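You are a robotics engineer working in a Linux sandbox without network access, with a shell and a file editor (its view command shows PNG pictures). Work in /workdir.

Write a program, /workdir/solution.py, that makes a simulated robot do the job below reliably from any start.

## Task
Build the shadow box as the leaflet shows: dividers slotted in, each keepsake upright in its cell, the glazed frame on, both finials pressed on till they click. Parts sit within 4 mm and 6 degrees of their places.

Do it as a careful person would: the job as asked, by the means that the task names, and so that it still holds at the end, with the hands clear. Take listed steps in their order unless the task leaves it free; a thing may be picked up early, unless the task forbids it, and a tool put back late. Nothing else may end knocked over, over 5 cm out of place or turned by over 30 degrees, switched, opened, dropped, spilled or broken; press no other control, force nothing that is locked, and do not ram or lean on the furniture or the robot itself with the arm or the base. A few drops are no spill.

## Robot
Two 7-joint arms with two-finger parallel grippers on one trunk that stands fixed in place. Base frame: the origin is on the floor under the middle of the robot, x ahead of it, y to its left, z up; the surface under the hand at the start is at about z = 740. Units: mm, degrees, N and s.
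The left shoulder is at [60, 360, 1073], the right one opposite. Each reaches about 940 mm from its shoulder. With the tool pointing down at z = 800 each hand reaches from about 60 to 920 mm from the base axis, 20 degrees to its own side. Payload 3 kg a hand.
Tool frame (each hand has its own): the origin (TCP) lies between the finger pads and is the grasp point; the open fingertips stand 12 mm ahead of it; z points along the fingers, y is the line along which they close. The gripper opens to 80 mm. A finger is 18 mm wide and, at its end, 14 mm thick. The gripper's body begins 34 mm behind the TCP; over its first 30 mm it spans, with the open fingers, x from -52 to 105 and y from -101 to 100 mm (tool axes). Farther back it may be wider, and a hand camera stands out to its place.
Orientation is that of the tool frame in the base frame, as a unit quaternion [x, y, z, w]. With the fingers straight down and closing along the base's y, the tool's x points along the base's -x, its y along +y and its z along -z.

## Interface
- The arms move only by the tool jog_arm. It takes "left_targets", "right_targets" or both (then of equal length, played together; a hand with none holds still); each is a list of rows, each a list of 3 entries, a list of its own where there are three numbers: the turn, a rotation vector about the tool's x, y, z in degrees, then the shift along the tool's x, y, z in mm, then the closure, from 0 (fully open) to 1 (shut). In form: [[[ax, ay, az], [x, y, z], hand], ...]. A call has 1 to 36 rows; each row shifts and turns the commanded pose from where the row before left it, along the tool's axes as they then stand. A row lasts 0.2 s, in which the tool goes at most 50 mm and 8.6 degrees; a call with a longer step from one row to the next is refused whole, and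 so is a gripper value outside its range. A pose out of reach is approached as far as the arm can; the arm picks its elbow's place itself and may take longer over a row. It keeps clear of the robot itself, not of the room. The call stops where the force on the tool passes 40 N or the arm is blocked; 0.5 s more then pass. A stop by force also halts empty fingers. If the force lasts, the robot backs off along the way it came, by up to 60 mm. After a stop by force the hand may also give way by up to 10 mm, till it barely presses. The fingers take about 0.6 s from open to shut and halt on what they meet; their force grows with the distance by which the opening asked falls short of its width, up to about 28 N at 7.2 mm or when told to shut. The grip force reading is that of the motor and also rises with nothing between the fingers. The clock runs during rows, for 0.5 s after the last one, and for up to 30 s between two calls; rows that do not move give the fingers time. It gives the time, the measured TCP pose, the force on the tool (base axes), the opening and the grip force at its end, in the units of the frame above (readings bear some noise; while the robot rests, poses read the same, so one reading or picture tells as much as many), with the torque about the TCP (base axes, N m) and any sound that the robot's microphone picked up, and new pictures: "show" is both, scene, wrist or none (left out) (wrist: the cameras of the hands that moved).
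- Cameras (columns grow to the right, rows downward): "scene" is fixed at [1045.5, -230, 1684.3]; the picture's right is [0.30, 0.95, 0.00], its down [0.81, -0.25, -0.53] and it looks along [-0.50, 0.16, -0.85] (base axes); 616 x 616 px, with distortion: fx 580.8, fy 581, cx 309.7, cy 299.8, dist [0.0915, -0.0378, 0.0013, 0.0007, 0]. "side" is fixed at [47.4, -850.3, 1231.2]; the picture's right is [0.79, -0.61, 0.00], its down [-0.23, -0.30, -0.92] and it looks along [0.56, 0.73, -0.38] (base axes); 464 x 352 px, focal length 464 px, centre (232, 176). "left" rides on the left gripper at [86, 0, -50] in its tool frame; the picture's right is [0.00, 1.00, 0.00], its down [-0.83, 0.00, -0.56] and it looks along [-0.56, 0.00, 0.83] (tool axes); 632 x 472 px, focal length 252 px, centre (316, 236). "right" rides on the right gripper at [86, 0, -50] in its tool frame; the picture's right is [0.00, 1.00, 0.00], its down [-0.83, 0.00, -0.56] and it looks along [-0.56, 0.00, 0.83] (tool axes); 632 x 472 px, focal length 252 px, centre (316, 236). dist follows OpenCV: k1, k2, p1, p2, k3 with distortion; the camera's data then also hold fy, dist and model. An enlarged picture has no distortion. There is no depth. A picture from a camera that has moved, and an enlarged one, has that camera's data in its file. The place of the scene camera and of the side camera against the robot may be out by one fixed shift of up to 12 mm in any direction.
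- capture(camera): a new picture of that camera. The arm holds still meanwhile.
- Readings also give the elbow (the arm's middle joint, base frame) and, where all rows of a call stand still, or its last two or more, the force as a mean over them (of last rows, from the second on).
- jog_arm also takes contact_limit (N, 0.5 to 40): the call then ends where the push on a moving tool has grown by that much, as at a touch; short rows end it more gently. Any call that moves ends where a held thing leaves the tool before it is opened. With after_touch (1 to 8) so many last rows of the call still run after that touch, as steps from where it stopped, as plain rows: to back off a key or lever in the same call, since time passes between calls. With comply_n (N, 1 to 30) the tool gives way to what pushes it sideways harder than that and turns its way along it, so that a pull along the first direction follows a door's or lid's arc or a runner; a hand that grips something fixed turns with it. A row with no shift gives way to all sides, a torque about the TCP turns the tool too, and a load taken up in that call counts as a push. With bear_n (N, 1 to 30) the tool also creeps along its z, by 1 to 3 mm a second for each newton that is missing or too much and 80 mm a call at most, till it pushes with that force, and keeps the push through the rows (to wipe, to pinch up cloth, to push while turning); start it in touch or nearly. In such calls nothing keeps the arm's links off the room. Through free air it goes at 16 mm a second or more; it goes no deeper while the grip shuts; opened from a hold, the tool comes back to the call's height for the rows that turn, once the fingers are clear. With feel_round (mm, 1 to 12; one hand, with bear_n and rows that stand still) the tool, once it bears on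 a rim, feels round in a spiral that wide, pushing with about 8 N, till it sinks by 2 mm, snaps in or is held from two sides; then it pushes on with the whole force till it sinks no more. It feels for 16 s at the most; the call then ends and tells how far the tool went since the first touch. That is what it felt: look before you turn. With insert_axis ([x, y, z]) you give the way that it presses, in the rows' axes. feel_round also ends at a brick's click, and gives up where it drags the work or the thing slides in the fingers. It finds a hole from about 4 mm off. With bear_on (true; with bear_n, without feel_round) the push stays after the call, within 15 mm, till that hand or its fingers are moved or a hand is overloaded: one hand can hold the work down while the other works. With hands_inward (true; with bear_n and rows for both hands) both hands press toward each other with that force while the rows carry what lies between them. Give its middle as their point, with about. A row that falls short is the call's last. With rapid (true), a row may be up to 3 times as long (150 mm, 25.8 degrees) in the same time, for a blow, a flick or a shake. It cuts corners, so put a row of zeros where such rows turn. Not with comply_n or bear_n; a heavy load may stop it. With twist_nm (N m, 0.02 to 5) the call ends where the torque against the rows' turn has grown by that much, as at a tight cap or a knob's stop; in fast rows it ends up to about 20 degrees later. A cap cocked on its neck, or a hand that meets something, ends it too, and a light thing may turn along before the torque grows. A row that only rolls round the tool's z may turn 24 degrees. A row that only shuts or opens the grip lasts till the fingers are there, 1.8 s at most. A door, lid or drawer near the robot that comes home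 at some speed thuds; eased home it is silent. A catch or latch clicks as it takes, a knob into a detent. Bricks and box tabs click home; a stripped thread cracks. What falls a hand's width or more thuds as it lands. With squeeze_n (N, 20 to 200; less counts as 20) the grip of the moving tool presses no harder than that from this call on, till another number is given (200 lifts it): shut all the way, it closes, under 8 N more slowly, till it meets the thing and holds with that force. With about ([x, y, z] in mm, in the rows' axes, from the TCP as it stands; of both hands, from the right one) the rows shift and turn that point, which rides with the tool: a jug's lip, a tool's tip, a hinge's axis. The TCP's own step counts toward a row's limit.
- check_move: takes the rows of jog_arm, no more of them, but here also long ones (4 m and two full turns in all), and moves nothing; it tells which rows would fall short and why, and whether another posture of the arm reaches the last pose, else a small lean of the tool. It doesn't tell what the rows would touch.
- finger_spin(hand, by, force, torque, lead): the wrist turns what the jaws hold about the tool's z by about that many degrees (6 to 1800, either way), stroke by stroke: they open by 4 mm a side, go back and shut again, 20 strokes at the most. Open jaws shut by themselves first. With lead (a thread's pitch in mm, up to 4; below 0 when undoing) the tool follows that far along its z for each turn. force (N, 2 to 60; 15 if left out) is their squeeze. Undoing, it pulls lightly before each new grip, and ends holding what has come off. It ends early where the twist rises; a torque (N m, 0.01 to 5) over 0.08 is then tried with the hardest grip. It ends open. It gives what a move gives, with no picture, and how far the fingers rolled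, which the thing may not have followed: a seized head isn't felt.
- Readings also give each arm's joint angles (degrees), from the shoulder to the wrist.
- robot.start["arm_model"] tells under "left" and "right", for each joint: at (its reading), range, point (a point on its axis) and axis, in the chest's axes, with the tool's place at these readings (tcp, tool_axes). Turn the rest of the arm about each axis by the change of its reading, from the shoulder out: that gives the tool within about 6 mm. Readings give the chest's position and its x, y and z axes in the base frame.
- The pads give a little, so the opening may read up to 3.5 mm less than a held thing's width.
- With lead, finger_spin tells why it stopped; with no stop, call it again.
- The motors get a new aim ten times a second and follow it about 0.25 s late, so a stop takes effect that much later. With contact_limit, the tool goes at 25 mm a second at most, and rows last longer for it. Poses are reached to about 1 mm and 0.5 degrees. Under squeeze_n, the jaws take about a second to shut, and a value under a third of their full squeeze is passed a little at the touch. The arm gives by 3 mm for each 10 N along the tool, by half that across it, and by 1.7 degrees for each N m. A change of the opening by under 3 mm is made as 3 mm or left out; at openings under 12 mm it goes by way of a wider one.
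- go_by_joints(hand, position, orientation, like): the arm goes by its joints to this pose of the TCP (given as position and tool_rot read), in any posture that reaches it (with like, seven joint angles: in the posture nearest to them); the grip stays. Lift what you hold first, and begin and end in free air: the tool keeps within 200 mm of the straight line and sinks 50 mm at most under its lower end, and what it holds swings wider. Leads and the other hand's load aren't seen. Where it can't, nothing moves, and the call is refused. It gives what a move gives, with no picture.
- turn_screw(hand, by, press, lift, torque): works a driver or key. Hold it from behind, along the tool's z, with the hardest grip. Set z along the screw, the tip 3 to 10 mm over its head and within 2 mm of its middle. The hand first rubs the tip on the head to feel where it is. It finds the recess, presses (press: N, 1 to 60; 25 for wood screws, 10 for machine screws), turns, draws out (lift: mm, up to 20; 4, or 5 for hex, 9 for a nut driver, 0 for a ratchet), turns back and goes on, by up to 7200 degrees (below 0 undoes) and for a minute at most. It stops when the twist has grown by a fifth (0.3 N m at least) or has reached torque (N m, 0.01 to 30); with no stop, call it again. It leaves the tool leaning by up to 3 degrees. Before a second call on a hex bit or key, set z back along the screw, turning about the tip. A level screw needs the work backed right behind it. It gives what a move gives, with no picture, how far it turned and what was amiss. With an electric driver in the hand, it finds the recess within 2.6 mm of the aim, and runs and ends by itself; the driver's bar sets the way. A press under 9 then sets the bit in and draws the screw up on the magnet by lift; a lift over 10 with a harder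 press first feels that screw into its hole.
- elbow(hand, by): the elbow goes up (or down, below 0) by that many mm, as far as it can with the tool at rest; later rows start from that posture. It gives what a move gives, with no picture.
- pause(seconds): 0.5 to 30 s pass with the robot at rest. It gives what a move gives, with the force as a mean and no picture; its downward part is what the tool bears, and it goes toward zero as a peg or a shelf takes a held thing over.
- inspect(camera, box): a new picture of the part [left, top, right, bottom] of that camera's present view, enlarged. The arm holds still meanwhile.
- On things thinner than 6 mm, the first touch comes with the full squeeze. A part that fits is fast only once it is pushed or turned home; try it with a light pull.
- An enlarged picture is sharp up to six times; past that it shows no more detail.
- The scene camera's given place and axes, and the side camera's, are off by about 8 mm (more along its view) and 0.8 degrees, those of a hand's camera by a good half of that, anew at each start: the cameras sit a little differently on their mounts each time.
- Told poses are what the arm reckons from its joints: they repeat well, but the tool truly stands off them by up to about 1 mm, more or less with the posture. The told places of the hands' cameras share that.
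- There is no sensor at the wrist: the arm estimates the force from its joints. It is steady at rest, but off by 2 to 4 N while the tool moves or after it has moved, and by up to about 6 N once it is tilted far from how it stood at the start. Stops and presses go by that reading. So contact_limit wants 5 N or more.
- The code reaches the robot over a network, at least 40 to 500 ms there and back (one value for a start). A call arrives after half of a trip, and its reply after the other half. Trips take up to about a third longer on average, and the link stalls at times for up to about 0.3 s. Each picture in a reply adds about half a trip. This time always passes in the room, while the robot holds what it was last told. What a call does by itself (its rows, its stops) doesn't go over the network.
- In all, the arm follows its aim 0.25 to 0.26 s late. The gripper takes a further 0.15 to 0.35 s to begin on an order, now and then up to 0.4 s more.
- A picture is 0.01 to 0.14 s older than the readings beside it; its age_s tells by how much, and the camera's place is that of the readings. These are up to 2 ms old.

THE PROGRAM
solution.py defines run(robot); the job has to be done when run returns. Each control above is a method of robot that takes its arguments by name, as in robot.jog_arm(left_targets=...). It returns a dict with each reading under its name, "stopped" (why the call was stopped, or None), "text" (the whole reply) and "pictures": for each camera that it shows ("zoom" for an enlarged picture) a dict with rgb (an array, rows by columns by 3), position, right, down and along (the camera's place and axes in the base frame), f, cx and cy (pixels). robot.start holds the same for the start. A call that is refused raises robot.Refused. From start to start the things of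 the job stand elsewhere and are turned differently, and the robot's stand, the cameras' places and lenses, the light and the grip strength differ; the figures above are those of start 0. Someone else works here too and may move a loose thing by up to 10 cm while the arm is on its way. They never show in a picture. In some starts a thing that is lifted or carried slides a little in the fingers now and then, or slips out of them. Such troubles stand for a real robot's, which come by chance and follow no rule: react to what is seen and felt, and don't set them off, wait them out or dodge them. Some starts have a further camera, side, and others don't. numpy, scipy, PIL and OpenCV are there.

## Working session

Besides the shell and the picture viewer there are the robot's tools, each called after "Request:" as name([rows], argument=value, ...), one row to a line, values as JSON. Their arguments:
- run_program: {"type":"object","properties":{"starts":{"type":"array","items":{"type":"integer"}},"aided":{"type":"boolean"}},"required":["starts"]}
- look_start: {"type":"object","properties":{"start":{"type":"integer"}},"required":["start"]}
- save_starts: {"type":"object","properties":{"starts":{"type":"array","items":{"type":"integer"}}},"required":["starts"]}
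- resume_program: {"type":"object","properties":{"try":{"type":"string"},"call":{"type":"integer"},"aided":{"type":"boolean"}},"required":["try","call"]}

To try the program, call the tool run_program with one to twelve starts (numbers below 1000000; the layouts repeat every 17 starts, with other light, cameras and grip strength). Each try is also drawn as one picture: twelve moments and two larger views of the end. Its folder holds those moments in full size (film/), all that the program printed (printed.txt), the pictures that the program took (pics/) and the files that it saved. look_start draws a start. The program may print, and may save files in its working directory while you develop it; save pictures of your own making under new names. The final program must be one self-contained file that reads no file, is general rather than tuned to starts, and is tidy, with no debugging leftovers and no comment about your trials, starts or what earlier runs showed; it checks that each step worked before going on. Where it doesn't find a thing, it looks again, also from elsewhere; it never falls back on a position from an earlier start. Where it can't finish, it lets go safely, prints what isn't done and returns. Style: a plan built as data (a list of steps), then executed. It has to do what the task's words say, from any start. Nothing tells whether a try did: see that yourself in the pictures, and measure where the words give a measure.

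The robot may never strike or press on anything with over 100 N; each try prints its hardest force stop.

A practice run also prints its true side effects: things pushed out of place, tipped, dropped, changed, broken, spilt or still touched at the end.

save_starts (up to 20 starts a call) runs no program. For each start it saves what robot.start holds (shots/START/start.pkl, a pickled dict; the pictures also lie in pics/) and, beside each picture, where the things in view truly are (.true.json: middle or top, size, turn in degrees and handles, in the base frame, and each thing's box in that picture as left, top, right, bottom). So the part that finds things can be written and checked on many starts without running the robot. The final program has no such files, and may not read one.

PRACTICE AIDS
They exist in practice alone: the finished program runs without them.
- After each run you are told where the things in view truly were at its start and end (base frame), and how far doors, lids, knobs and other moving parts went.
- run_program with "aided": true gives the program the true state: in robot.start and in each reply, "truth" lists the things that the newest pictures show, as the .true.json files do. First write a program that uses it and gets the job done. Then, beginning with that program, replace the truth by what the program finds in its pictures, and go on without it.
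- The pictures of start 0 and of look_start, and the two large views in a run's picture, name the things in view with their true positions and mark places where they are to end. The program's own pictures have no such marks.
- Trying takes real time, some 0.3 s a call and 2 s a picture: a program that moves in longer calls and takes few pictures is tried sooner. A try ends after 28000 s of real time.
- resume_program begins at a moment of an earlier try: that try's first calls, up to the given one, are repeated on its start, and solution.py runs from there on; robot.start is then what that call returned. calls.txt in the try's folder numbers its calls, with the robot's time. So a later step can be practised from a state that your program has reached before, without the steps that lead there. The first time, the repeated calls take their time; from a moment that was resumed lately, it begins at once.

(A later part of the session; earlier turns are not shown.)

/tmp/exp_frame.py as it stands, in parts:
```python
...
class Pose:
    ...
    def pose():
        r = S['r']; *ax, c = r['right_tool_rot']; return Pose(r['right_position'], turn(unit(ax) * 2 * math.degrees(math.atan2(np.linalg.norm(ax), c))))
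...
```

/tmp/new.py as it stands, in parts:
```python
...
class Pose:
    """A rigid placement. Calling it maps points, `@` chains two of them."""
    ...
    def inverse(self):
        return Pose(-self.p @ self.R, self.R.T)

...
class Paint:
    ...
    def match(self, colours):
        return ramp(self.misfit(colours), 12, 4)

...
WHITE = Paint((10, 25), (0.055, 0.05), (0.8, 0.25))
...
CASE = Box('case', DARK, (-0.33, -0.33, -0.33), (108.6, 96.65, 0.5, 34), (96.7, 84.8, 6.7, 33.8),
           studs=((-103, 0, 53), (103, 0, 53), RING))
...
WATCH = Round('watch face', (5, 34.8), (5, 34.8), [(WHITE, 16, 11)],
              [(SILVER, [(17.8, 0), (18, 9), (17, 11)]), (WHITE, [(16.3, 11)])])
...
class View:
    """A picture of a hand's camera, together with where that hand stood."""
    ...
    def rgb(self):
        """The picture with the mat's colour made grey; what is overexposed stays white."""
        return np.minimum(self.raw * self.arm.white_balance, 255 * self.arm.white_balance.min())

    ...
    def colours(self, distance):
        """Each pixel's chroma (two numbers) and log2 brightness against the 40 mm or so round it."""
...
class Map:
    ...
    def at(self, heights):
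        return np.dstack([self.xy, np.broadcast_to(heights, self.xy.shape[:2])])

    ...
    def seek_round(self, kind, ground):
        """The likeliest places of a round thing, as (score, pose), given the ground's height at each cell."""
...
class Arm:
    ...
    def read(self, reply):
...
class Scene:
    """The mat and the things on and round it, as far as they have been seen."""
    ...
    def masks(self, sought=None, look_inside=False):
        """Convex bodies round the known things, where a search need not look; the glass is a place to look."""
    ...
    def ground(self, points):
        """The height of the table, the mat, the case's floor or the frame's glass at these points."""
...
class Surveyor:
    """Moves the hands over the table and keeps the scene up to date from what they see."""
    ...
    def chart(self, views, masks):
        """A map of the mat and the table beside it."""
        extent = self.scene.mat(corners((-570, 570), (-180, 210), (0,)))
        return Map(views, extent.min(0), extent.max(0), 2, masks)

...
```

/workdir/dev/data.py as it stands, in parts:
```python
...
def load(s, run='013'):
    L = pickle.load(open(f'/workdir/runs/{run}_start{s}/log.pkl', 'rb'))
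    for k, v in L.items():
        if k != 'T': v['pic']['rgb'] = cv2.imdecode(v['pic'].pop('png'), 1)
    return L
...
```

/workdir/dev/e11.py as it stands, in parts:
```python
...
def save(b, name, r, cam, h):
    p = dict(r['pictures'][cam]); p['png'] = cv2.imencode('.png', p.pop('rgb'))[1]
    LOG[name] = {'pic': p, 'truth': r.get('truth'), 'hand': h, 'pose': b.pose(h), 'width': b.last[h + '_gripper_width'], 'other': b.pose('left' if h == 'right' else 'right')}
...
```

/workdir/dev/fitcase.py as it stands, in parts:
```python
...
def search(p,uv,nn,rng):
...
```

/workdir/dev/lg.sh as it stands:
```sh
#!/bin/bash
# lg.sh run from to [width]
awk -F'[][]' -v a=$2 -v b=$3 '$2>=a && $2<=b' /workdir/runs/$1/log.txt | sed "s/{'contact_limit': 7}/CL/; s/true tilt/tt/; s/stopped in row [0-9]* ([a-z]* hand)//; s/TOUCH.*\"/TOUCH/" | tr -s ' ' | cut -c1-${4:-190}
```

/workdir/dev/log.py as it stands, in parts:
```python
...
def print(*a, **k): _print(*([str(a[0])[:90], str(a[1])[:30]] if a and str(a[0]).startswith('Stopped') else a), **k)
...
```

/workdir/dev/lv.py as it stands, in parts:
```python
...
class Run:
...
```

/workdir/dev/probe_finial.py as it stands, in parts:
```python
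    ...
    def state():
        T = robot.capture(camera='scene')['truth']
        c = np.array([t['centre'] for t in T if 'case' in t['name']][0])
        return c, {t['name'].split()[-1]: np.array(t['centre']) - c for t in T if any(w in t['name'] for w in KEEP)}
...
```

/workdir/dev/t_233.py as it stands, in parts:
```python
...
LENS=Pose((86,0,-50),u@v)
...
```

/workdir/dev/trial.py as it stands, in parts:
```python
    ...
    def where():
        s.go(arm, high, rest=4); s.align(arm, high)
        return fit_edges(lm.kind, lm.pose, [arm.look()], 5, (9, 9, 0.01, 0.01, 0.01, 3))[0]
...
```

```bash
cd /workdir; tr -s ' ' < runs/037_start169/log.txt | grep -v "^up" | cut -c1-120 | awk '{printf "%s; ", $0} NR%2==0{print ""}' | head -60; echo; sed -n '/^def run/,$p' runs/037_start169/solution.py | tail -45 | cut -c1-200
```

```text
start 820.9 case None rel [0. 0. 0.] ; down 8 [0. 0.5] 799.1 case [0. 0. 0.] rel [-0.1 0. 0. ] ; 
down 8 [-1.1 1.4] 798.7 case [0. 0. 0.] rel [-0.3 0. 0. ] ; down 8 [-0.8 -0.7] 798.5 case [0. 1. 0.] rel [ 0.2 -1. -0.1] ; 
down 23 [ 0.6 -0.3] 798.4 case [0. 0. 0.] rel [0. 0. 0.] ; down 23 [ 0.4 -1.6] 813.7 case [0. 0. 0.] rel [0.1 0. 0. ] ; 
down 23 [1.5 0.3] 807.8 case [0. 0. 0.] rel [0. 0. 0.] ; down 8 [-0.2 0.4] 808.2 case [0. 0. 0.] rel [0. 0. 0.] ; 
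down 8 [-0.7 -0.1] 808.0 case [0. 0. 0.] rel [0. 0. 0.] ; down 8 [-1.8 -0.5] 810.3 case [0. 0. 0.] rel [ 0.2 0.7 -0.1] ; 
down 23 [ 0. -0.1] 807.9 case [0. 0. 0.] rel [0.2 0.1 0. ] ; down 23 [ 1.1 -0.6] 810.7 case [0. 0. 0.] rel [0. 0.1 0. ] ; 
down 23 [0.1 2.7] 799.1 case [0. 0. 0.] rel [-0.2 0. 0. ] ; down 8 [0.6 0. ] 799.2 case [0. 0. 0.] rel [0. 0. 0.] ; 
down 8 [ 0.2 -0.9] 798.8 case [0. 0. 0.] rel [ 0. -0.1 0. ] ; down 8 [-1.7 2.4] 798.5 case [0. 0. 0.] rel [0. 0. 0.] ; 
down 23 [ 0.3 -0.8] 798.5 case [0. 0. 0.] rel [0. 0. 0.] ; down 23 [0.6 0.6] 798.5 case [0. 0. 0.] rel [0. 0. 0.] ; 
down 23 [0.7 1.8] 798.8 case [0. 0. 0.] rel [-0.3 0. 0. ] ; down 8 [-0.4 -0.6] 798.7 case [0. 0. 0.] rel [0. 0. 0.] ; 
down 8 [-0. -2.] 815.2 case [0. 0. 0.] rel [0.1 0.1 0. ] ; down 8 [0.8 1.6] 798.3 case [0. 0. 0.] rel [0. 0. 0.] ; 
down 23 [ 0.1 -0.7] 799.0 case [0. 0. 0.] rel [ 0. -0.1 0. ] ; down 23 [ 1.1 -0.4] 815.7 case [0. 0. 0.] rel [0. 0. 0.] ; 
down 23 [-0.1 1. ] 798.5 case [0. 0. 0.] rel [0. 0. 0.] ; down 8 [-0.5 -0.2] 798.4 case [0. 0. 0.] rel [0. 0. 0.] ; 
down 8 [0.5 0.5] 798.5 case [0. 0. 0.] rel [0. 0. 0.] ; down 8 [-1.8 1. ] 798.3 case [0. 0. 0.] rel [0. 0. 0.] ; 
down 23 [-0.2 -1.1] 798.4 case [0. 0. 0.] rel [0. 0. 0.] ; down 23 [1.3 0.6] 799.0 case [0. 0. 0.] rel [0. 0. 0.] ; 
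down 23 [ 1.9 -0.8] 812.8 case [0. 0. 0.] rel [0. 0. 0.] ; down 8 [-0.6 -1. ] 812.5 case [1. 0. 0.] rel [-1. 0. 0.] ; 
down 8 [0.2 0.4] 813.4 case [0. 0. 0.] rel [0. 0. 0.] ; down 8 [ 1.5 -1.5] 813.5 case [0. 0. 0.] rel [0. 0. 0.] ; 
down 23 [-0.8 -0. ] 812.6 case [0. 0. 0.] rel [0.1 0. 0. ] ; down 23 [0.6 1.3] 813.4 case [0. 0. 0.] rel [0. 0. 0.] ; 
down 23 [-2.3 -0.5] 812.4 case [0. 0. 0.] rel [0. 0. 0.] ; down 8 [ 0.3 -0.4] 814.4 case [0. 0. 0.] rel [0.1 0. 0. ] ; 
down 8 [ 0.1 -1.8] 813.2 case [0. 0. 0.] rel [0. 0. 0.] ; down 8 [0.7 2.2] 814.5 case [0. 0. 0.] rel [0. 0. 0.] ; 
down 23 [0. 0.1] 813.4 case [0. 0. 0.] rel [0. 0. 0.] ; down 23 [ 0.2 -1.1] 814.6 case [0. 0. 0.] rel [0. 0. 0.] ; 
down 23 [ 1.1 -1.6] 814.8 case [0. 0. 0.] rel [0. 0. 0.] ; down 8 [-0.2 -0.3] 814.2 case [0. 0. 0.] rel [0. 0. 0.] ; 
down 8 [ 0.6 -0.9] 814.2 case [0. 0. 0.] rel [0. 0. 0.] ; down 8 [-1.2 -0.7] 814.2 case [0. 0. 0.] rel [0.1 0. 0. ] ; 
down 23 [-0.2 0.1] 813.6 case [0. 0. 0.] rel [0. 0. 0.] ; down 23 [-0.7 -1.2] 814.2 case [0. 0. 0.] rel [0. 0. 0.] ; 
down 23 [-1.5 0.1] 813.8 case [0. 0. 0.] rel [0. 0. 0.] ; down 8 [-0.4 0.7] 815.5 case [0. 0. 0.] rel [0. 0. 0.] ; 
down 8 [-0.3 1.2] 813.6 case [0. 0. 0.] rel [0. 0. 0.] ; down 8 [ 0.9 -0.1] 814.4 case [0. 0. 0.] rel [0. 0. 0.] ; 
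down 23 [0.3 0.4] 813.9 case [0. 0. 0.] rel [0. 0. 0.] ; down 23 [ 0.9 -0.3] 815.0 case [0. 0. 0.] rel [0. 0. 0.] ; 
down 23 [ 0. -1.3] 814.2 case [0. 0. 0.] rel [0.1 0. 0. ] ; down 8 [0.3 0.2] 814.5 case [0. 0. 0.] rel [0. 0. 0.] ; 
down 8 [-1. -0.9] 814.8 case [0. 0. 0.] rel [0. 0. 0.] ; down 8 [-1.4 1.9] 814.2 case [0. 0. 0.] rel [0. 0. 0.] ; 
down 23 [ 0.3 -0.1] 813.9 case [0. 0. 0.] rel [0. 0. 0.] ; down 23 [-0.3 0. ] 814.2 case [0. 0. 0.] rel [0. 0. 0.] ; 
down 23 [1. 0.1] 814.7 case [0. 0. 0.] rel [0. 0. 0.] ; down 8 [0. 0.6] 814.5 case [0. 0. 0.] rel [0. 0. 0.] ; 
down 8 [ 0.7 -0.2] 814.7 case [0. 0. 0.] rel [0. 0. 0.] ; down 8 [-0.4 -0.5] 815.0 case [0. 0. 0.] rel [0. 0. 0.] ; 
down 23 [-0.5 -0. ] 813.6 case [0. 0. 0.] rel [0. 0. 0.] ; down 23 [-0.7 -0.3] 815.0 case [0. 0. 0.] rel [0. 0. 0.] ; 
down 23 [-0.9 0.7] 815.4 case [0. 0. 0.] rel [0. 0. 0.] ; down 8 [0.7 0.5] 814.4 case [0. 0. 0.] rel [0. 0. 0.] ; 
down 8 [1.1 1. ] 813.9 case [0. 0. 0.] rel [0. 0. 0.] ; down 8 [0.5 2.2] 812.8 case [0. 0. 0.] rel [0. 0. 0.] ; 
down 23 [ 0.1 -0.3] 798.4 case [0. 0. 0.] rel [0. 0. 0.] ; down 23 [-1.5 -0.3] 815.2 case [0. 0. 0.] rel [0. 0. 0.] ; 
down 23 [-1.4 -2.1] 814.0 case [0. 0. 0.] rel [0. 0. 0.] ; down 8 [0.3 0.4] 815.0 case [0. 0. 0.] rel [0. 0. 0.] ; 
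down 8 [-0.4 0.9] 813.6 case [0. 0. 0.] rel [0. 0. 0.] ; down 8 [ 0.5 -1.9] 813.9 case [0. 0. 0.] rel [0.1 0. 0. ] ; 
down 23 [0.7 0.1] 814.9 case [0. 0. 0.] rel [0. 0. 0.] ; down 23 [-0.5 1.3] 813.8 case [0. 0. 0.] rel [0. 0. 0.] ; 
down 23 [-1.7 1.2] 815.6 case [0. 0. 0.] rel [ 0. 0. -0.1] ; down 8 [ 0.2 -0.3] 814.9 case [0. 0. 0.] rel [0. 0. 0.] ; 
down 8 [-0.4 0.9] 814.0 case [1. 0. 0.] rel [-1. 0. 0.] ; down 8 [-0.1 2.2] 815.8 case [0. 0. 0.] rel [0. 0. 0.] ; 
down 23 [ 0.6 -0.4] 798.1 case [-1. 0. 0.] rel [ 0.9 0.7 -0.1] ; down 23 [ 0.5 -1.2] 797.8 case [0. 0. 0.] rel [0. 0.2 0. ] ; 
down 23 [-0.2 1.9] 798.1 case [0. 0. 0.] rel [-0.1 0. 0. ] ; down 8 [ 0.1 -0.2] 798.5 case [0. 0. 0.] rel [0. 0. 0.] ; 
down 8 [ 1.2 -1.1] 798.0 case [0. 0. 0.] rel [0.1 0. 0. ] ; down 8 [ 0.9 -1.1] 797.4 case [0. 0. 0.] rel [0.1 0. 0. ] ; 
down 23 [-0.1 -0.3] 797.8 case [0. 0. 0.] rel [0.2 0. 0. ] ; down 23 [-1.5 -0.3] 797.8 case [0. 0. 0.] rel [0.2 0. 0. ] ; 
down 23 [ 2.7 -1.3] 814.6 case [0. 0. 0.] rel [0. 0. 0.] ; 
def run(robot):
    f = open('log.txt', 'w'); rng = np.random.default_rng(1); last = {}
    def show(r, tag):
        T = {t['name'].split()[-1]: np.array([*t['centre'][:2], t['yaw']]) for t in robot.capture(camera='scene')['truth']}
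        d = {k: T[k] - last[k] for k in T if k in last and k not in ('divider', 'finial', 'rack')}; last.update(T)
        ks = [v for k, v in d.items() if k not in ('case', 'frame')]
        rel = np.mean(ks, 0) - d['case'] if ks and 'case' in d else np.zeros(3)
        print(tag, round(r['right_position'][2], 1), 'case', d.get('case'), 'rel', rel.round(1), 'JOLT' if np.abs(rel[:2]).max() > 1.4 else '', r.get('heard') or '', file=f, flush=True)
    show(robot.pause(seconds=0.5), 'start'); at = np.zeros(2)
    for k in range(90):
        off = rng.uniform(-1, 1, 2) * (0.5, 1.6, 2.6)[k % 3] - 0.15 * at; at += off; n = (8, 8, 8, 23, 23, 23)[k % 6]
        r0 = robot.jog_arm(right_targets=[[[0, 0, 0], [*off.tolist(), 0], 1]] + [[[0, 0, 0], [0, 0, 0], 1]] * 2)
        r = robot.jog_arm(right_targets=[[[0, 0, 0], [0, 0, (r0['right_position'][2] - 797.8) / n], 1]] * n, contact_limit=7)
        show(r, f'down {n} {off.round(1)}')
        r = robot.jog_arm(right_targets=[[[0, 0, 0], [0, 0, -(820.8 - r['right_position'][2]) / 3], 1]] * 3)
        show(r, 'up')
```

```bash
cd /workdir; dev/lg.sh 076_start254 1376 1640 210 | grep -v "edges\|align\|misplacement\|round " | head -90; dev/lg.sh 076_start254 956 980 210 | grep "jog\|SLIDE"
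```

```text
[1376] examined watch face [798.8 49.4 754.3] yaw 0.0 tilt 0.0 ERR [-0.2 0.4 0.8] tt 0 yaw -29.0
[1376] STEP 6 stand in the cotton reel at (-66, 58)
[1383] examined cotton reel [806.5 113.8 754.2] yaw 0.0 tilt 0.0 ERR [ 0.5 -0.2 0.7] tt 0 yaw 97.0
[1383] SLIDE cotton reel [-7.2 1.1 -0.2]
[1390] jog left {'contact_limit': 5} [806.5, 113.4, 791.4] F [-0.2, -2.8, 0.9] w 0.0 [": TOUCH]
[1391] jog left {'bear_n': 6} [798.8, 114.5, 791.3] F [2.5, -2.3, 4.9] w 0.0 []
[1397] examined case [738.9 51.2 748. ] yaw -92.1 tilt 0.0 ERR [ 0.4 -0.1 0.5] tt 0 yaw -92.0
[1404] examined cotton reel [805.4 114. 754.5] yaw 0.0 tilt 0.0 ERR [ 0.4 -0. 1. ] tt 0 yaw 97.0
[1404] SLIDE cotton reel [-6.1 1.1 -0.5]
[1411] jog left {'contact_limit': 5} [805.6, 113.4, 791.6] F [2.5, -0.1, -1.0] w 0.0 [": TOUCH]
[1412] jog left {'bear_n': 6} [799.0, 114.8, 791.0] F [5.5, -1.6, 5.3] w 0.0 []
[1418] examined case [738.5 51.2 748. ] yaw -92.1 tilt 0.0 ERR [ 0. -0.1 0.5] tt 0 yaw -92.0
[1425] examined cotton reel [805.1 113.9 754.4] yaw 0.0 tilt 0.0 ERR [ 0.1 -0.1 0.9] tt 0 yaw 97.0
[1425] SLIDE cotton reel [-6.2 1.1 -0.4]
[1432] jog left {'contact_limit': 5} [804.9, 114.3, 791.3] F [0.3, -0.1, 0.7] w 0.0 [": TOUCH]
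[1433] jog left {'bear_n': 6} [798.6, 115.7, 791.2] F [3.4, -2.3, 5.6] w 0.0 []
[1439] examined case [738.5 51.2 748. ] yaw -92.1 tilt 0.0 ERR [ 0. -0.2 0.5] tt 0 yaw -92.0
[1446] examined cotton reel [804.7 114.1 753.7] yaw 0.0 tilt 0.0 ERR [0.7 0.1 0.2] tt 0 yaw 97.0
[1446] SLIDE cotton reel [-5.8 0.9 0.3]
[1453] jog left {'contact_limit': 5} [805.3, 113.7, 791.5] F [1.3, -1.0, 2.2] w 0.0 [": TOUCH]
[1454] jog left {'bear_n': 6} [799.5, 115.3, 791.2] F [4.9, -1.1, 5.3] w 0.0 []
[1460] examined case [738.5 51.3 748. ] yaw -92.1 tilt 0.0 ERR [0. 0. 0.5] tt 0 yaw -92.0
[1467] examined cotton reel [804.1 114. 753.8] yaw 0.0 tilt 0.0 ERR [ 0.1 -0. 0.3] tt 0 yaw 97.0
[1467] SLIDE cotton reel [-5.2 1.2 0.2]
[1471] jog left {'contact_limit': 5} [804.8, 113.8, 791.3] F [0.9, -1.1, 0.0] w 0.0 [": TOUCH]
[1472] jog left {'bear_n': 6} [798.3, 115.4, 791.2] F [3.8, -1.4, 5.6] w 0.0 []
[1478] examined case [738.7 51.2 748. ] yaw -92.0 tilt 0.0 ERR [ 0.2 -0.1 0.5] tt 0 yaw -92.0
[1485] examined cotton reel [803.5 114.3 753.8] yaw 0.0 tilt 0.0 ERR [0.5 0.3 0.3] tt 0 yaw 97.0
[1492] transfer left cost 21.3 open 31.8 drop 0 grip [ 0. 0. 30.] pick [803.5 114.3 783.8] [0. 0. 0. 0.] put [799. 115.1 784. ] [-0. 0. 0. -2.]
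[1498] shift_of cotton reel [0.1 0.6]
[1499] jog left CL [804.1, 114.2, 793.5] F [1.9, -0.7, -0.3] w 32.0 [": TOUCH]
[1500] jog left CL [804.2, 113.6, 793.2] F [1.8, -2.5, -0.1] w 32.0 [": TOUCH]
[1500] SETBACK the fingers met something on their way to the cotton reel
[1507] examined case [738.4 51.2 748. ] yaw -92.1 tilt 0.0 ERR [-0.1 -0.1 0.5] tt 0 yaw -92.0
[1514] settle 3 [803.8 114.6 754. ] yaw 0.0 tilt 0.0 up ratio 0.993
[1514] examined cotton reel [803.8 114.6 754. ] yaw 0.0 tilt 0.0 ERR [0.8 0.6 0.5] tt 0 yaw 97.0
[1521] transfer left cost 13.6 open 31.8 drop 0 grip [ 0. 0. 30.] pick [803.8 114.6 784. ] [0. 0. 0. 0.] put [798.8 115.1 784. ] [-0. 0. 0. -2.1]
[1527] shift_of cotton reel [-0.2 0. ]
[1528] jog left CL [804.0, 113.9, 793.3] F [0.1, -0.7, -1.4] w 32.3 [": TOUCH]
[1529] jog left CL [804.0, 114.4, 793.3] F [1.3, -1.8, 0.7] w 32.3 [": TOUCH]
[1529] SETBACK the fingers met something on their way to the cotton reel
[1536] examined case [738.7 51.3 748. ] yaw -92.1 tilt 0.0 ERR [ 0.2 -0.1 0.5] tt 0 yaw -92.0
[1543] settle 3 [803.4 114.2 754. ] yaw 0.0 tilt 0.0 up ratio 0.991
[1543] examined cotton reel [803.4 114.2 754.1] yaw 0.0 tilt 0.0 ERR [0.4 0.2 0.6] tt 0 yaw 97.0
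[1550] transfer left cost 21.5 open 31.8 drop 0 grip [ 0. 0. 30.] pick [803.4 114.2 784.1] [0. 0. 0. 0.] put [799.1 115.1 784. ] [-0. 0. 0. -2.1]
[1556] shift_of cotton reel [0.2 0.4]
[1557] jog left CL [803.4, 113.7, 793.5] F [0.5, -0.7, -0.5] w 31.7 [": TOUCH]
[1558] jog left CL [803.6, 113.5, 793.5] F [1.5, -1.7, 0.8] w 31.7 [": TOUCH]
[1558] SETBACK the fingers met something on their way to the cotton reel
[1565] examined case [738.6 51.1 748. ] yaw -92.1 tilt 0.0 ERR [ 0.1 -0.3 0.5] tt 0 yaw -92.0
[1572] settle 3 [803.7 114.4 754. ] yaw 0.0 tilt 0.0 up ratio 0.996
[1572] examined cotton reel [803.6 114.4 754.2] yaw 0.0 tilt 0.0 ERR [0.6 0.4 0.7] tt 0 yaw 97.0
[1579] transfer left cost 13.9 open 31.8 drop 0 grip [ 0. 0. 30.] pick [803.6 114.4 784.2] [0. 0. 0. 0.] put [799. 114.9 784. ] [-0. 0. 0. -2.1]
[1584] shift_of cotton reel [-0.2 0.3]
[1585] jog left CL [803.4, 113.8, 793.3] F [2.2, -0.5, 0.5] w 31.7 [": TOUCH]
[1586] jog left CL [803.9, 113.9, 793.2] F [2.2, -1.4, -0.2] w 31.7 [": TOUCH]
[1586] SETBACK the fingers met something on their way to the cotton reel
[1593] examined case [738.7 51.2 748. ] yaw -92.1 tilt 0.0 ERR [ 0.1 -0.1 0.5] tt 0 yaw -92.0
[1600] settle 3 [803.7 114.6 754. ] yaw 0.0 tilt 0.0 up ratio 0.979
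[1600] examined cotton reel [803.8 114.5 753.7] yaw 0.0 tilt 0.0 ERR [0.8 0.5 0.2] tt 0 yaw 97.0
[1607] transfer left cost 13.3 open 31.8 drop 0 grip [ 0. 0. 30.] pick [803.8 114.5 783.7] [0. 0. 0. 0.] put [799.1 115. 784. ] [-0. 0. 0. -2.1]
[1613] shift_of cotton reel [0.4 0.1]
[1614] jog left CL [803.8, 115.2, 783.0] F [1.6, -1.1, -0.5] w 32.0 []
[1616] picked w 26.6 short [ 0.2 0. -0.6]
[1624] jog left CL [799.4, 115.7, 783.2] F [0.7, 0.8, 2.4] w 26.2 []
[1631] examined case [738.8 51. 748. ] yaw -92.1 tilt 0.0 ERR [ 0.3 -0.3 0.5] tt 0 yaw -92.0
[1638] examined cotton reel [799.7 115.5 754.2] yaw 0.0 tilt 0.0 ERR [0.7 0.5 0.7] tt 0 yaw 96.0
[1638] STEP 8 stand in the rose at (0, 0)
[963] SLIDE cotton reel [ 7.6 1.3 -0.1]
[966] jog left {'contact_limit': 5} [780.6, 110.4, 793.0] F [1.4, -0.9, 1.5] w 0.0 [": TOUCH]
[967] jog left {'bear_n': 6} [790.1, 111.5, 793.5] F [-1.2, -2.3, 3.1] w 0.0 []
```

```bash
cd /workdir; ls runs/075_start244/pics/*.png | sed 's/.*\///; s/.png//' | sort -n | awk -F_ '$1>=440 && $1<=650' | tr '\n' ' '; echo; awk '$1>=425 && $1<=470' runs/075_start244/calls.txt | tr '\n' ';'; echo; grep -c . runs/075_start244/calls.txt; cat dev/hook_astray.py dev/hook_slip.py | cut -c1-200
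```

```text
445_zoom 447_zoom 451_zoom 453_zoom 459_zoom 470_zoom 472_zoom 475_zoom 477_zoom 479_zoom 482_left 484_left 489_zoom 492_zoom 494_zoom 497_zoom 499_zoom 501_zoom 505_right 508_right 511_right 514_right 519_left 522_left 525_left 529_left 532_zoom 534_zoom 536_zoom 539_zoom 544_zoom 546_zoom 549_zoom 551_zoom 553_zoom 559_zoom 561_zoom 564_zoom 566_zoom 568_zoom 571_left 573_left 578_zoom 580_zoom 582_zoom 585_zoom 587_zoom 589_zoom 593_right 597_right 600_right 603_right 608_left 611_left 614_left 617_left 620_zoom 622_zoom 624_zoom 627_zoom 629_zoom 631_zoom 634_zoom 636_zoom 638_zoom 642_zoom 648_right 
425 754.7 s check_move;426 757.5 s jog_arm;427 757.6 s inspect;428 759.7 s jog_arm;429 759.8 s inspect;430 761.8 s jog_arm;431 761.9 s inspect;432 763.2 s check_move;433 766.0 s jog_arm;434 766.1 s capture;435 768.6 s jog_arm;436 768.7 s capture;437 771.4 s jog_arm;438 773.0 s jog_arm;439 773.0 s check_move;440 776.1 s jog_arm;441 776.2 s inspect;442 778.2 s jog_arm;443 778.4 s inspect;444 780.6 s jog_arm;445 780.7 s inspect;446 782.0 s check_move;447 785.8 s jog_arm;448 785.9 s inspect;449 788.0 s jog_arm;450 788.1 s inspect;451 790.2 s jog_arm;452 790.3 s inspect;453 791.1 s check_move;454 794.6 s jog_arm;455 796.8 s jog_arm;456 796.9 s capture;457 797.0 s check_move;458 799.7 s jog_arm;459 799.8 s capture;460 799.9 s check_move;461 802.8 s jog_arm;462 802.9 s capture;463 803.0 s check_move;464 805.6 s jog_arm;465 805.7 s capture;466 807.8 s jog_arm;467 809.4 s jog_arm;468 809.5 s check_move;469 812.1 s jog_arm;470 812.2 s capture;
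1450
def HOOK(s):
    step = s.todo[0]; goal = (s.scene.case.pose @ step.place).p
    min([p for p in s.scene.parts if p.kind is step.kind and not p.place], key=lambda p: np.linalg.norm(p.middle - goal)).astray = step.kind is not FINIAL
ATTEMPTS = 5
ATTEMPTS = 8
_carry = Builder.carry; _co = Builder.carry_out; _ex = Surveyor.examine; _S = {}
def _forced(s, arm, goal):
    if 'rng' not in _S:
        rng = _S['rng'] = np.random.default_rng(int(s.arms[0].first_view.raw.sum()) % 10**6)
        _S['steps'] = {int(rng.integers(4)), *map(int, rng.choice(range(4, 13), NKEEP, replace=False)), int(rng.integers(14, 16))}
        if rng.random() < 0.25: _S['steps'].add(13)
    rng = _S['rng']; i = PLAN.index(s.todo[0]) if s.todo[0] in PLAN else -1
    if i not in _S['steps']: return _carry(s, arm, goal)
    _S['steps'].discard(i); kind = arm.load.thing.kind
    start, end = s.aloft(arm, arm.aim), s.aloft(arm, goal @ arm.load.pose.inverse)
    for _ in range(20):
        p = start.p + rng.uniform(0.0, 0.85) * (end.p - start.p)
        if i < 4 or i > 12 or (np.abs(s.scene.case.pose.inverse(p)[:2]) > CASE.half + 25).any(): break
    if isinstance(kind, Divider): R = turn(arm.load.thing.pose.R[:, 0] * rng.uniform(-25, 25))
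    elif kind is FRAME: R = np.eye(3)
    else: R = turn(unit(np.cross(p - arm.shoulder, Z)) * rng.uniform(*((0, 40) if kind is FINIAL else TILTS)))
    mid = s.aloft(arm, Pose(p, R @ start.R))
    s.go(arm, start, mid, rest=1); arm.grip(arm.opening + 20); arm.move(arm.aim.shifted(Z * 30), rest=3); arm.grip(0)
    raise Setback(f'SLIP {i}')
def _carry_out(s, step):
    _S['lost'] = 0
    try: _co(s, step)
    except (Setback, KeyError) as e:
        _log('FAILED', step, e); _FAILED.append(PLAN.index(step) if step in PLAN else -1); s.let_go()
def _examine(s, t, *a):
    try: return _ex(s, t, *a)
    except Setback as e:
        if 'not found' in str(e):
            _S['lost'] += 1
            if _S['lost'] > 1: raise KeyError('lost')
        raise
_FAILED = []; Builder.carry = _forced; Builder.carry_out = _carry_out; Surveyor.examine = _examine
_am = Builder.amend; Builder.amend = lambda s: None if _FAILED else _am(s)
_fin = _final
def _final(rb): _fin(rb); _SUM.insert(0, f'FAILED {_FAILED}')
NKEEP, TILTS = 3, (30, 70)
```

```bash
cd /workdir; cat > dev/t_slips2.py <<'E'
import glob,re,numpy as np
np.set_printoptions(suppress=True,precision=0,linewidth=200)
tot=0
for f in sorted(glob.glob('runs/*/log.txt')):
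    L=open(f).read().split('\n'); step=tr=None
    if not any('STEP 0' in l for l in L): continue
    tot+=1
    for i,l in enumerate(L):
        if 'STEP' in l: step=l.split('STEP')[1][:32]
        if ' transfer ' in l: tr=l
        if 'jog' in l and 'held thing left' in l and tr:
            v=lambda s: np.array([float(x) for x in s.replace(',',' ').split()])
            p=v(re.search(r'\} \[(.*?)\]',l)[1]); a=v(re.search(r'pick \[(.*?)\]',tr)[1]); b=v(re.search(r'put \[(.*?)\]',tr)[1])
            nxt=[x for x in L[i:] if 'examined' in x and 'case' not in x][:1]
            print(f.split('/')[1],l[:6],step,'| up',round(p[2]-a[2]),'from pick',round(np.linalg.norm((p-a)[:2])),'to put',round(np.linalg.norm((p-b)[:2])),'|',re.sub(r' +',' ',re.sub(r'ERR.*true','',nxt[0]))[:95] if nxt else '')
print(tot)
E
python dev/t_slips2.py
```

```text
019_start105 [902]   10 nest at (66, -58) in the cas | up 21 from pick 1 to put 245 | [942] examined nest [440.2 187.6 748.5] yaw 0.0 tilt 0.0 tilt 0 yaw -10.0
020_start121 [358]   1 long divider at (0, -29) in t | up 22 from pick 0 to put 2 | [370] examined long divider [560.9 -1.2 751.1] yaw -91.7 tilt 1.8 tilt 0 yaw -91.0
020_start129 [822]   15 finial at (-103, 0) in the c | up 72 from pick 216 to put 253 | [829] examined glazed frame [539.6 2.1 782. ] yaw -87.9 tilt 0.0 tilt 0 yaw -88.0
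025_start140 [663]   13 glazed frame at (0, 0) in th | up 20 from pick 1 to put 273 | [675] examined glazed frame [ 510.3 -325.6 748. ] yaw 89.6 tilt 0.0 tilt 0 yaw -90.0
025_start141 [107]   0 long divider at (0, 29) in th | up 56 from pick 15 to put 254 | [119] examined long divider [527.2 220.1 753. ] yaw -89.3 tilt 0.0 tilt 0 yaw -90.0
035_start154 [215]   3 slot in the short divider at  | up 56 from pick 82 to put 198 | [561] examined short divider [653.5 220.7 747.6] yaw 104.7 tilt 6.8 tilt 90 yaw -76.0
035_start159 [481]   8 stand in the rose at (0, 0) | up 68 from pick 91 to put 133 | [510] examined rose [ 379.4 -109.1 755.9] yaw -170.3 tilt 36.8 tilt 131 yaw -46.0
035_start164 [86]    0 slot in the long divider at ( | up 56 from pick 235 to put 34 | [376] examined long divider [575.2 55.4 760.1] yaw 90.9 tilt 2.1 tilt 90 yaw -90.0
035_start166 [515]   9 stand in the toadstool at (-6 | up 63 from pick 275 to put 25 | [541] examined toadstool [664.6 136.7 747.9] yaw 0.0 tilt 0.0 tilt 0 yaw -28.0
035_start167 [203]   2 slot in the short divider at  | up 57 from pick 38 to put 274 | [216] examined short divider [560.1 234.7 753. ] yaw -88.9 tilt 0.0 tilt 0 yaw -89.0
035_start167 [482]   2 slot in the short divider at  | up 26 from pick 2 to put 270 | [505] examined short divider [555.7 225.4 753. ] yaw -87.8 tilt 0.0 tilt 0 yaw -88.0
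042_start171 [2275]  9 stand in the toadstool at (-6 | up 62 from pick 31 to put 277 | [2330] examined toadstool [494. 297.7 773.2] yaw -174.3 tilt 179.3 tilt 180 yaw -171.0
043_start186 [503]   9 stand in the toadstool at (-6 | up 44 from pick 482 to put 145 | [529] examined toadstool [559.6 94.1 774. ] yaw 90.0 tilt 180.0 
049_start199 [339]   6 stand in the cotton reel at ( | up 64 from pick 75 to put 185 | [370] examined cotton reel [318.7 37.2 762. ] yaw -82.8 tilt 90.0 
049_start199 [509]   8 stand in the rose at (0, 0) | up 62 from pick 46 to put 158 | [535] examined rose [310.5 -93.5 748. ] yaw 0.0 tilt 0.0 
062_start211 [617]   11 stand in the china knob at ( | up 20 from pick 0 to put 145 | [631] examined china knob [ 512.7 -148.9 747.8] yaw 0.0 tilt 0.0 
065_start228 [674]   11 stand in the china knob at ( | up 62 from pick 80 to put 75 | [705] examined china knob [ 507.5 -188.3 758.2] yaw 89.0 tilt 68.2 tilt 68 yaw -140.0
076_start247 [241]   3 slot in the short divider at  | up 57 from pick 67 to put 216 | [268] examined short divider [734.9 242.9 761.7] yaw 101.2 tilt 0.5 tilt 0 yaw -79.0
076_start254 [1190]  13 lay on the glazed frame at ( | up 62 from pick 51 to put 234 | [1202] examined glazed frame [ 754. -226.4 748. ] yaw 92.5 tilt 0.0 tilt 0 yaw -88.0
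105
```

```bash
cd /workdir; cat > dev/pics.py <<'E'
"""views from a run's pics folder, with the calibration and state of a logged run of the same start"""
import sys; sys.path.insert(0,'/workdir/dev')
from lv import *
class Pics:
    def __init__(s,run,like,step):
        s.run=run; s.r=Run(like); s.state=s.r.D['states'][step][1]
        s.files={int(f.split('/')[-1].split('_')[0]):f for f in glob.glob(f'runs/{run}/pics/*.png') if 'scene' not in f and 'side' not in f}
        s.sv=Surveyor.__new__(Surveyor); sc=s.sv.scene=Scene(); sc.mat=Pose(*s.state['mat'])
        for t,(p,q) in zip((sc.case,sc.rack,*sc.parts),s.state['things']): t.pose,t.place=p and Pose(*p),q and Pose(*q)
    def view(s,n,hand='left'):
        f=s.files[n]; hand='right' if 'right' in f else 'left' if 'left' in f else hand; arm=s.r.arms[hand]
        d=json.load(open(f[:-4]+'.json')); d={k:(np.array(v) if isinstance(v,list) else v) for k,v in d.items()}; d['rgb']=np.array(Image.open(f).convert('RGB'))
        J=s.r.D['joints']; k=2+(hand=='right'); arm.joints=min(J,key=lambda j:np.linalg.norm(np.array(j[k][0])-d['position']))[k][3]
        arm.opening=80; w=View(d,arm); w.tool=w.told@LENS.inverse; w.n=n
        return w
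E
cat > dev/t_perch.py <<'E'
import sys; sys.path.insert(0,'/workdir/dev')
from pics import *
P=Pics('075_start244','076_start244',5); sv=P.sv; sc=sv.scene; th=sc.parts[5]
print(sc.case.pose.p)
for ns in ([482,484],[505,508,511,514,519,522,525,529],[571,573]):
    vs=[P.view(n) for n in ns]
    for inside in (0,1):
        ch=sv.chart(vs,sc.masks(th,inside))
        g=sc.ground(ch.at(0)); on=(np.abs(sc.case.pose.inverse(ch.at(748))[...,:2])<CASE.half+10).all(-1)
        for nm,gr in (('floor',g),('top',np.where(on,782,g))):
            print(ns[0],inside,nm,' | '.join(f'{s:.2f} {p.p.round()}' for s,p in ch.seek_round(WATCH,gr)[:5]))
    ch=sv.chart(vs,[])
    print(ns[0],'nomask top',' | '.join(f'{s:.2f} {p.p.round()}' for s,p in ch.seek_round(WATCH,np.where(on,782,g))[:5]))
ims=[P.view(n) for n in (482,484,522)]
Image.fromarray(np.vstack([np.hstack([v.rgb.astype(np.uint8) for v in ims]),np.hstack([np.dstack([WHITE.match(v.colours(130))*255]*3).astype(np.uint8) for v in ims])])).save('/tmp/a.png')
E
python dev/t_perch.py
```

```text
[488.83 -50.1  748.  ]
482 0 floor 0.24 [ 606. -169.  748.] | 0.20 [422. 105. 748.] | 0.09 [606. -11. 748.] | 0.03 [448. 105. 748.] | 0.03 [614.  13. 748.]
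482 0 top 0.21 [ 606. -167.  748.] | 0.20 [422. 105. 748.] | 0.08 [608. -11. 748.] | 0.03 [448. 105. 748.] | 0.03 [ 620. -253.  748.]
482 1 floor 0.87 [546. -41. 754.] | 0.87 [ 490. -105.  754.] | 0.82 [492. -41. 754.] | 0.77 [490.  23. 754.] | 0.66 [438. -41. 754.]
482 1 top 0.84 [494. -99. 782.] | 0.68 [ 446. -103.  782.] | 0.67 [544. -39. 782.] | 0.66 [492.  35. 782.] | 0.66 [494. -39. 782.]
482 nomask top 0.62 [496. -95. 782.] | 0.59 [496. -35. 782.] | 0.58 [546. -35. 782.] | 0.52 [ 456. -225.  748.] | 0.46 [446. -37. 782.]
505 0 floor 0.21 [ 306. -413.  748.] | 0.16 [ 448. -191.  748.] | 0.14 [ 480. -191.  748.] | 0.14 [608.  -9. 748.] | 0.12 [ 308. -439.  748.]
505 0 top 0.21 [ 306. -413.  748.] | 0.16 [ 448. -191.  748.] | 0.14 [ 480. -191.  748.] | 0.13 [608.  -9. 748.] | 0.12 [ 308. -439.  748.]
505 1 floor 0.72 [432.  29. 754.] | 0.62 [488.  29. 754.] | 0.58 [546.  29. 754.] | 0.54 [432. -39. 754.] | 0.48 [548. -41. 754.]
505 1 top 0.75 [544. -29. 782.] | 0.61 [488. -29. 782.] | 0.59 [432.  27. 782.] | 0.57 [432. -31. 782.] | 0.53 [488.  29. 782.]
505 nomask top 0.65 [518.  41. 782.] | 0.31 [426. -29. 782.] | 0.28 [426. -89. 782.] | 0.28 [546. -29. 782.] | 0.20 [ 306. -415.  748.]
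571 0 floor 0.14 [614.   5. 748.] | 0.14 [ 610. -179.  748.] | 0.11 [610.  59. 748.] | 0.10 [614.  31. 748.] | 0.10 [614. -21. 748.]
571 0 top 0.10 [ 610. -179.  748.] | 0.08 [436. 109. 748.] | 0.07 [498. 305. 748.] | 0.07 [366. 277. 748.] | 0.07 [600.   3. 748.]
571 1 floor 0.94 [546. -41. 754.] | 0.93 [ 488. -103.  754.] | 0.89 [486. -41. 754.] | 0.89 [ 432. -105.  754.] | 0.85 [432.  23. 754.]
571 1 top 0.84 [482. -97. 782.] | 0.83 [432. -99. 782.] | 0.78 [534. -39. 782.] | 0.71 [482. -39. 782.] | 0.61 [432. -37. 782.]
571 nomask top 0.62 [534. -35. 782.] | 0.60 [484. -93. 782.] | 0.60 [484. -35. 782.] | 0.59 [434. -93. 782.] | 0.56 [434. -33. 782.]
```

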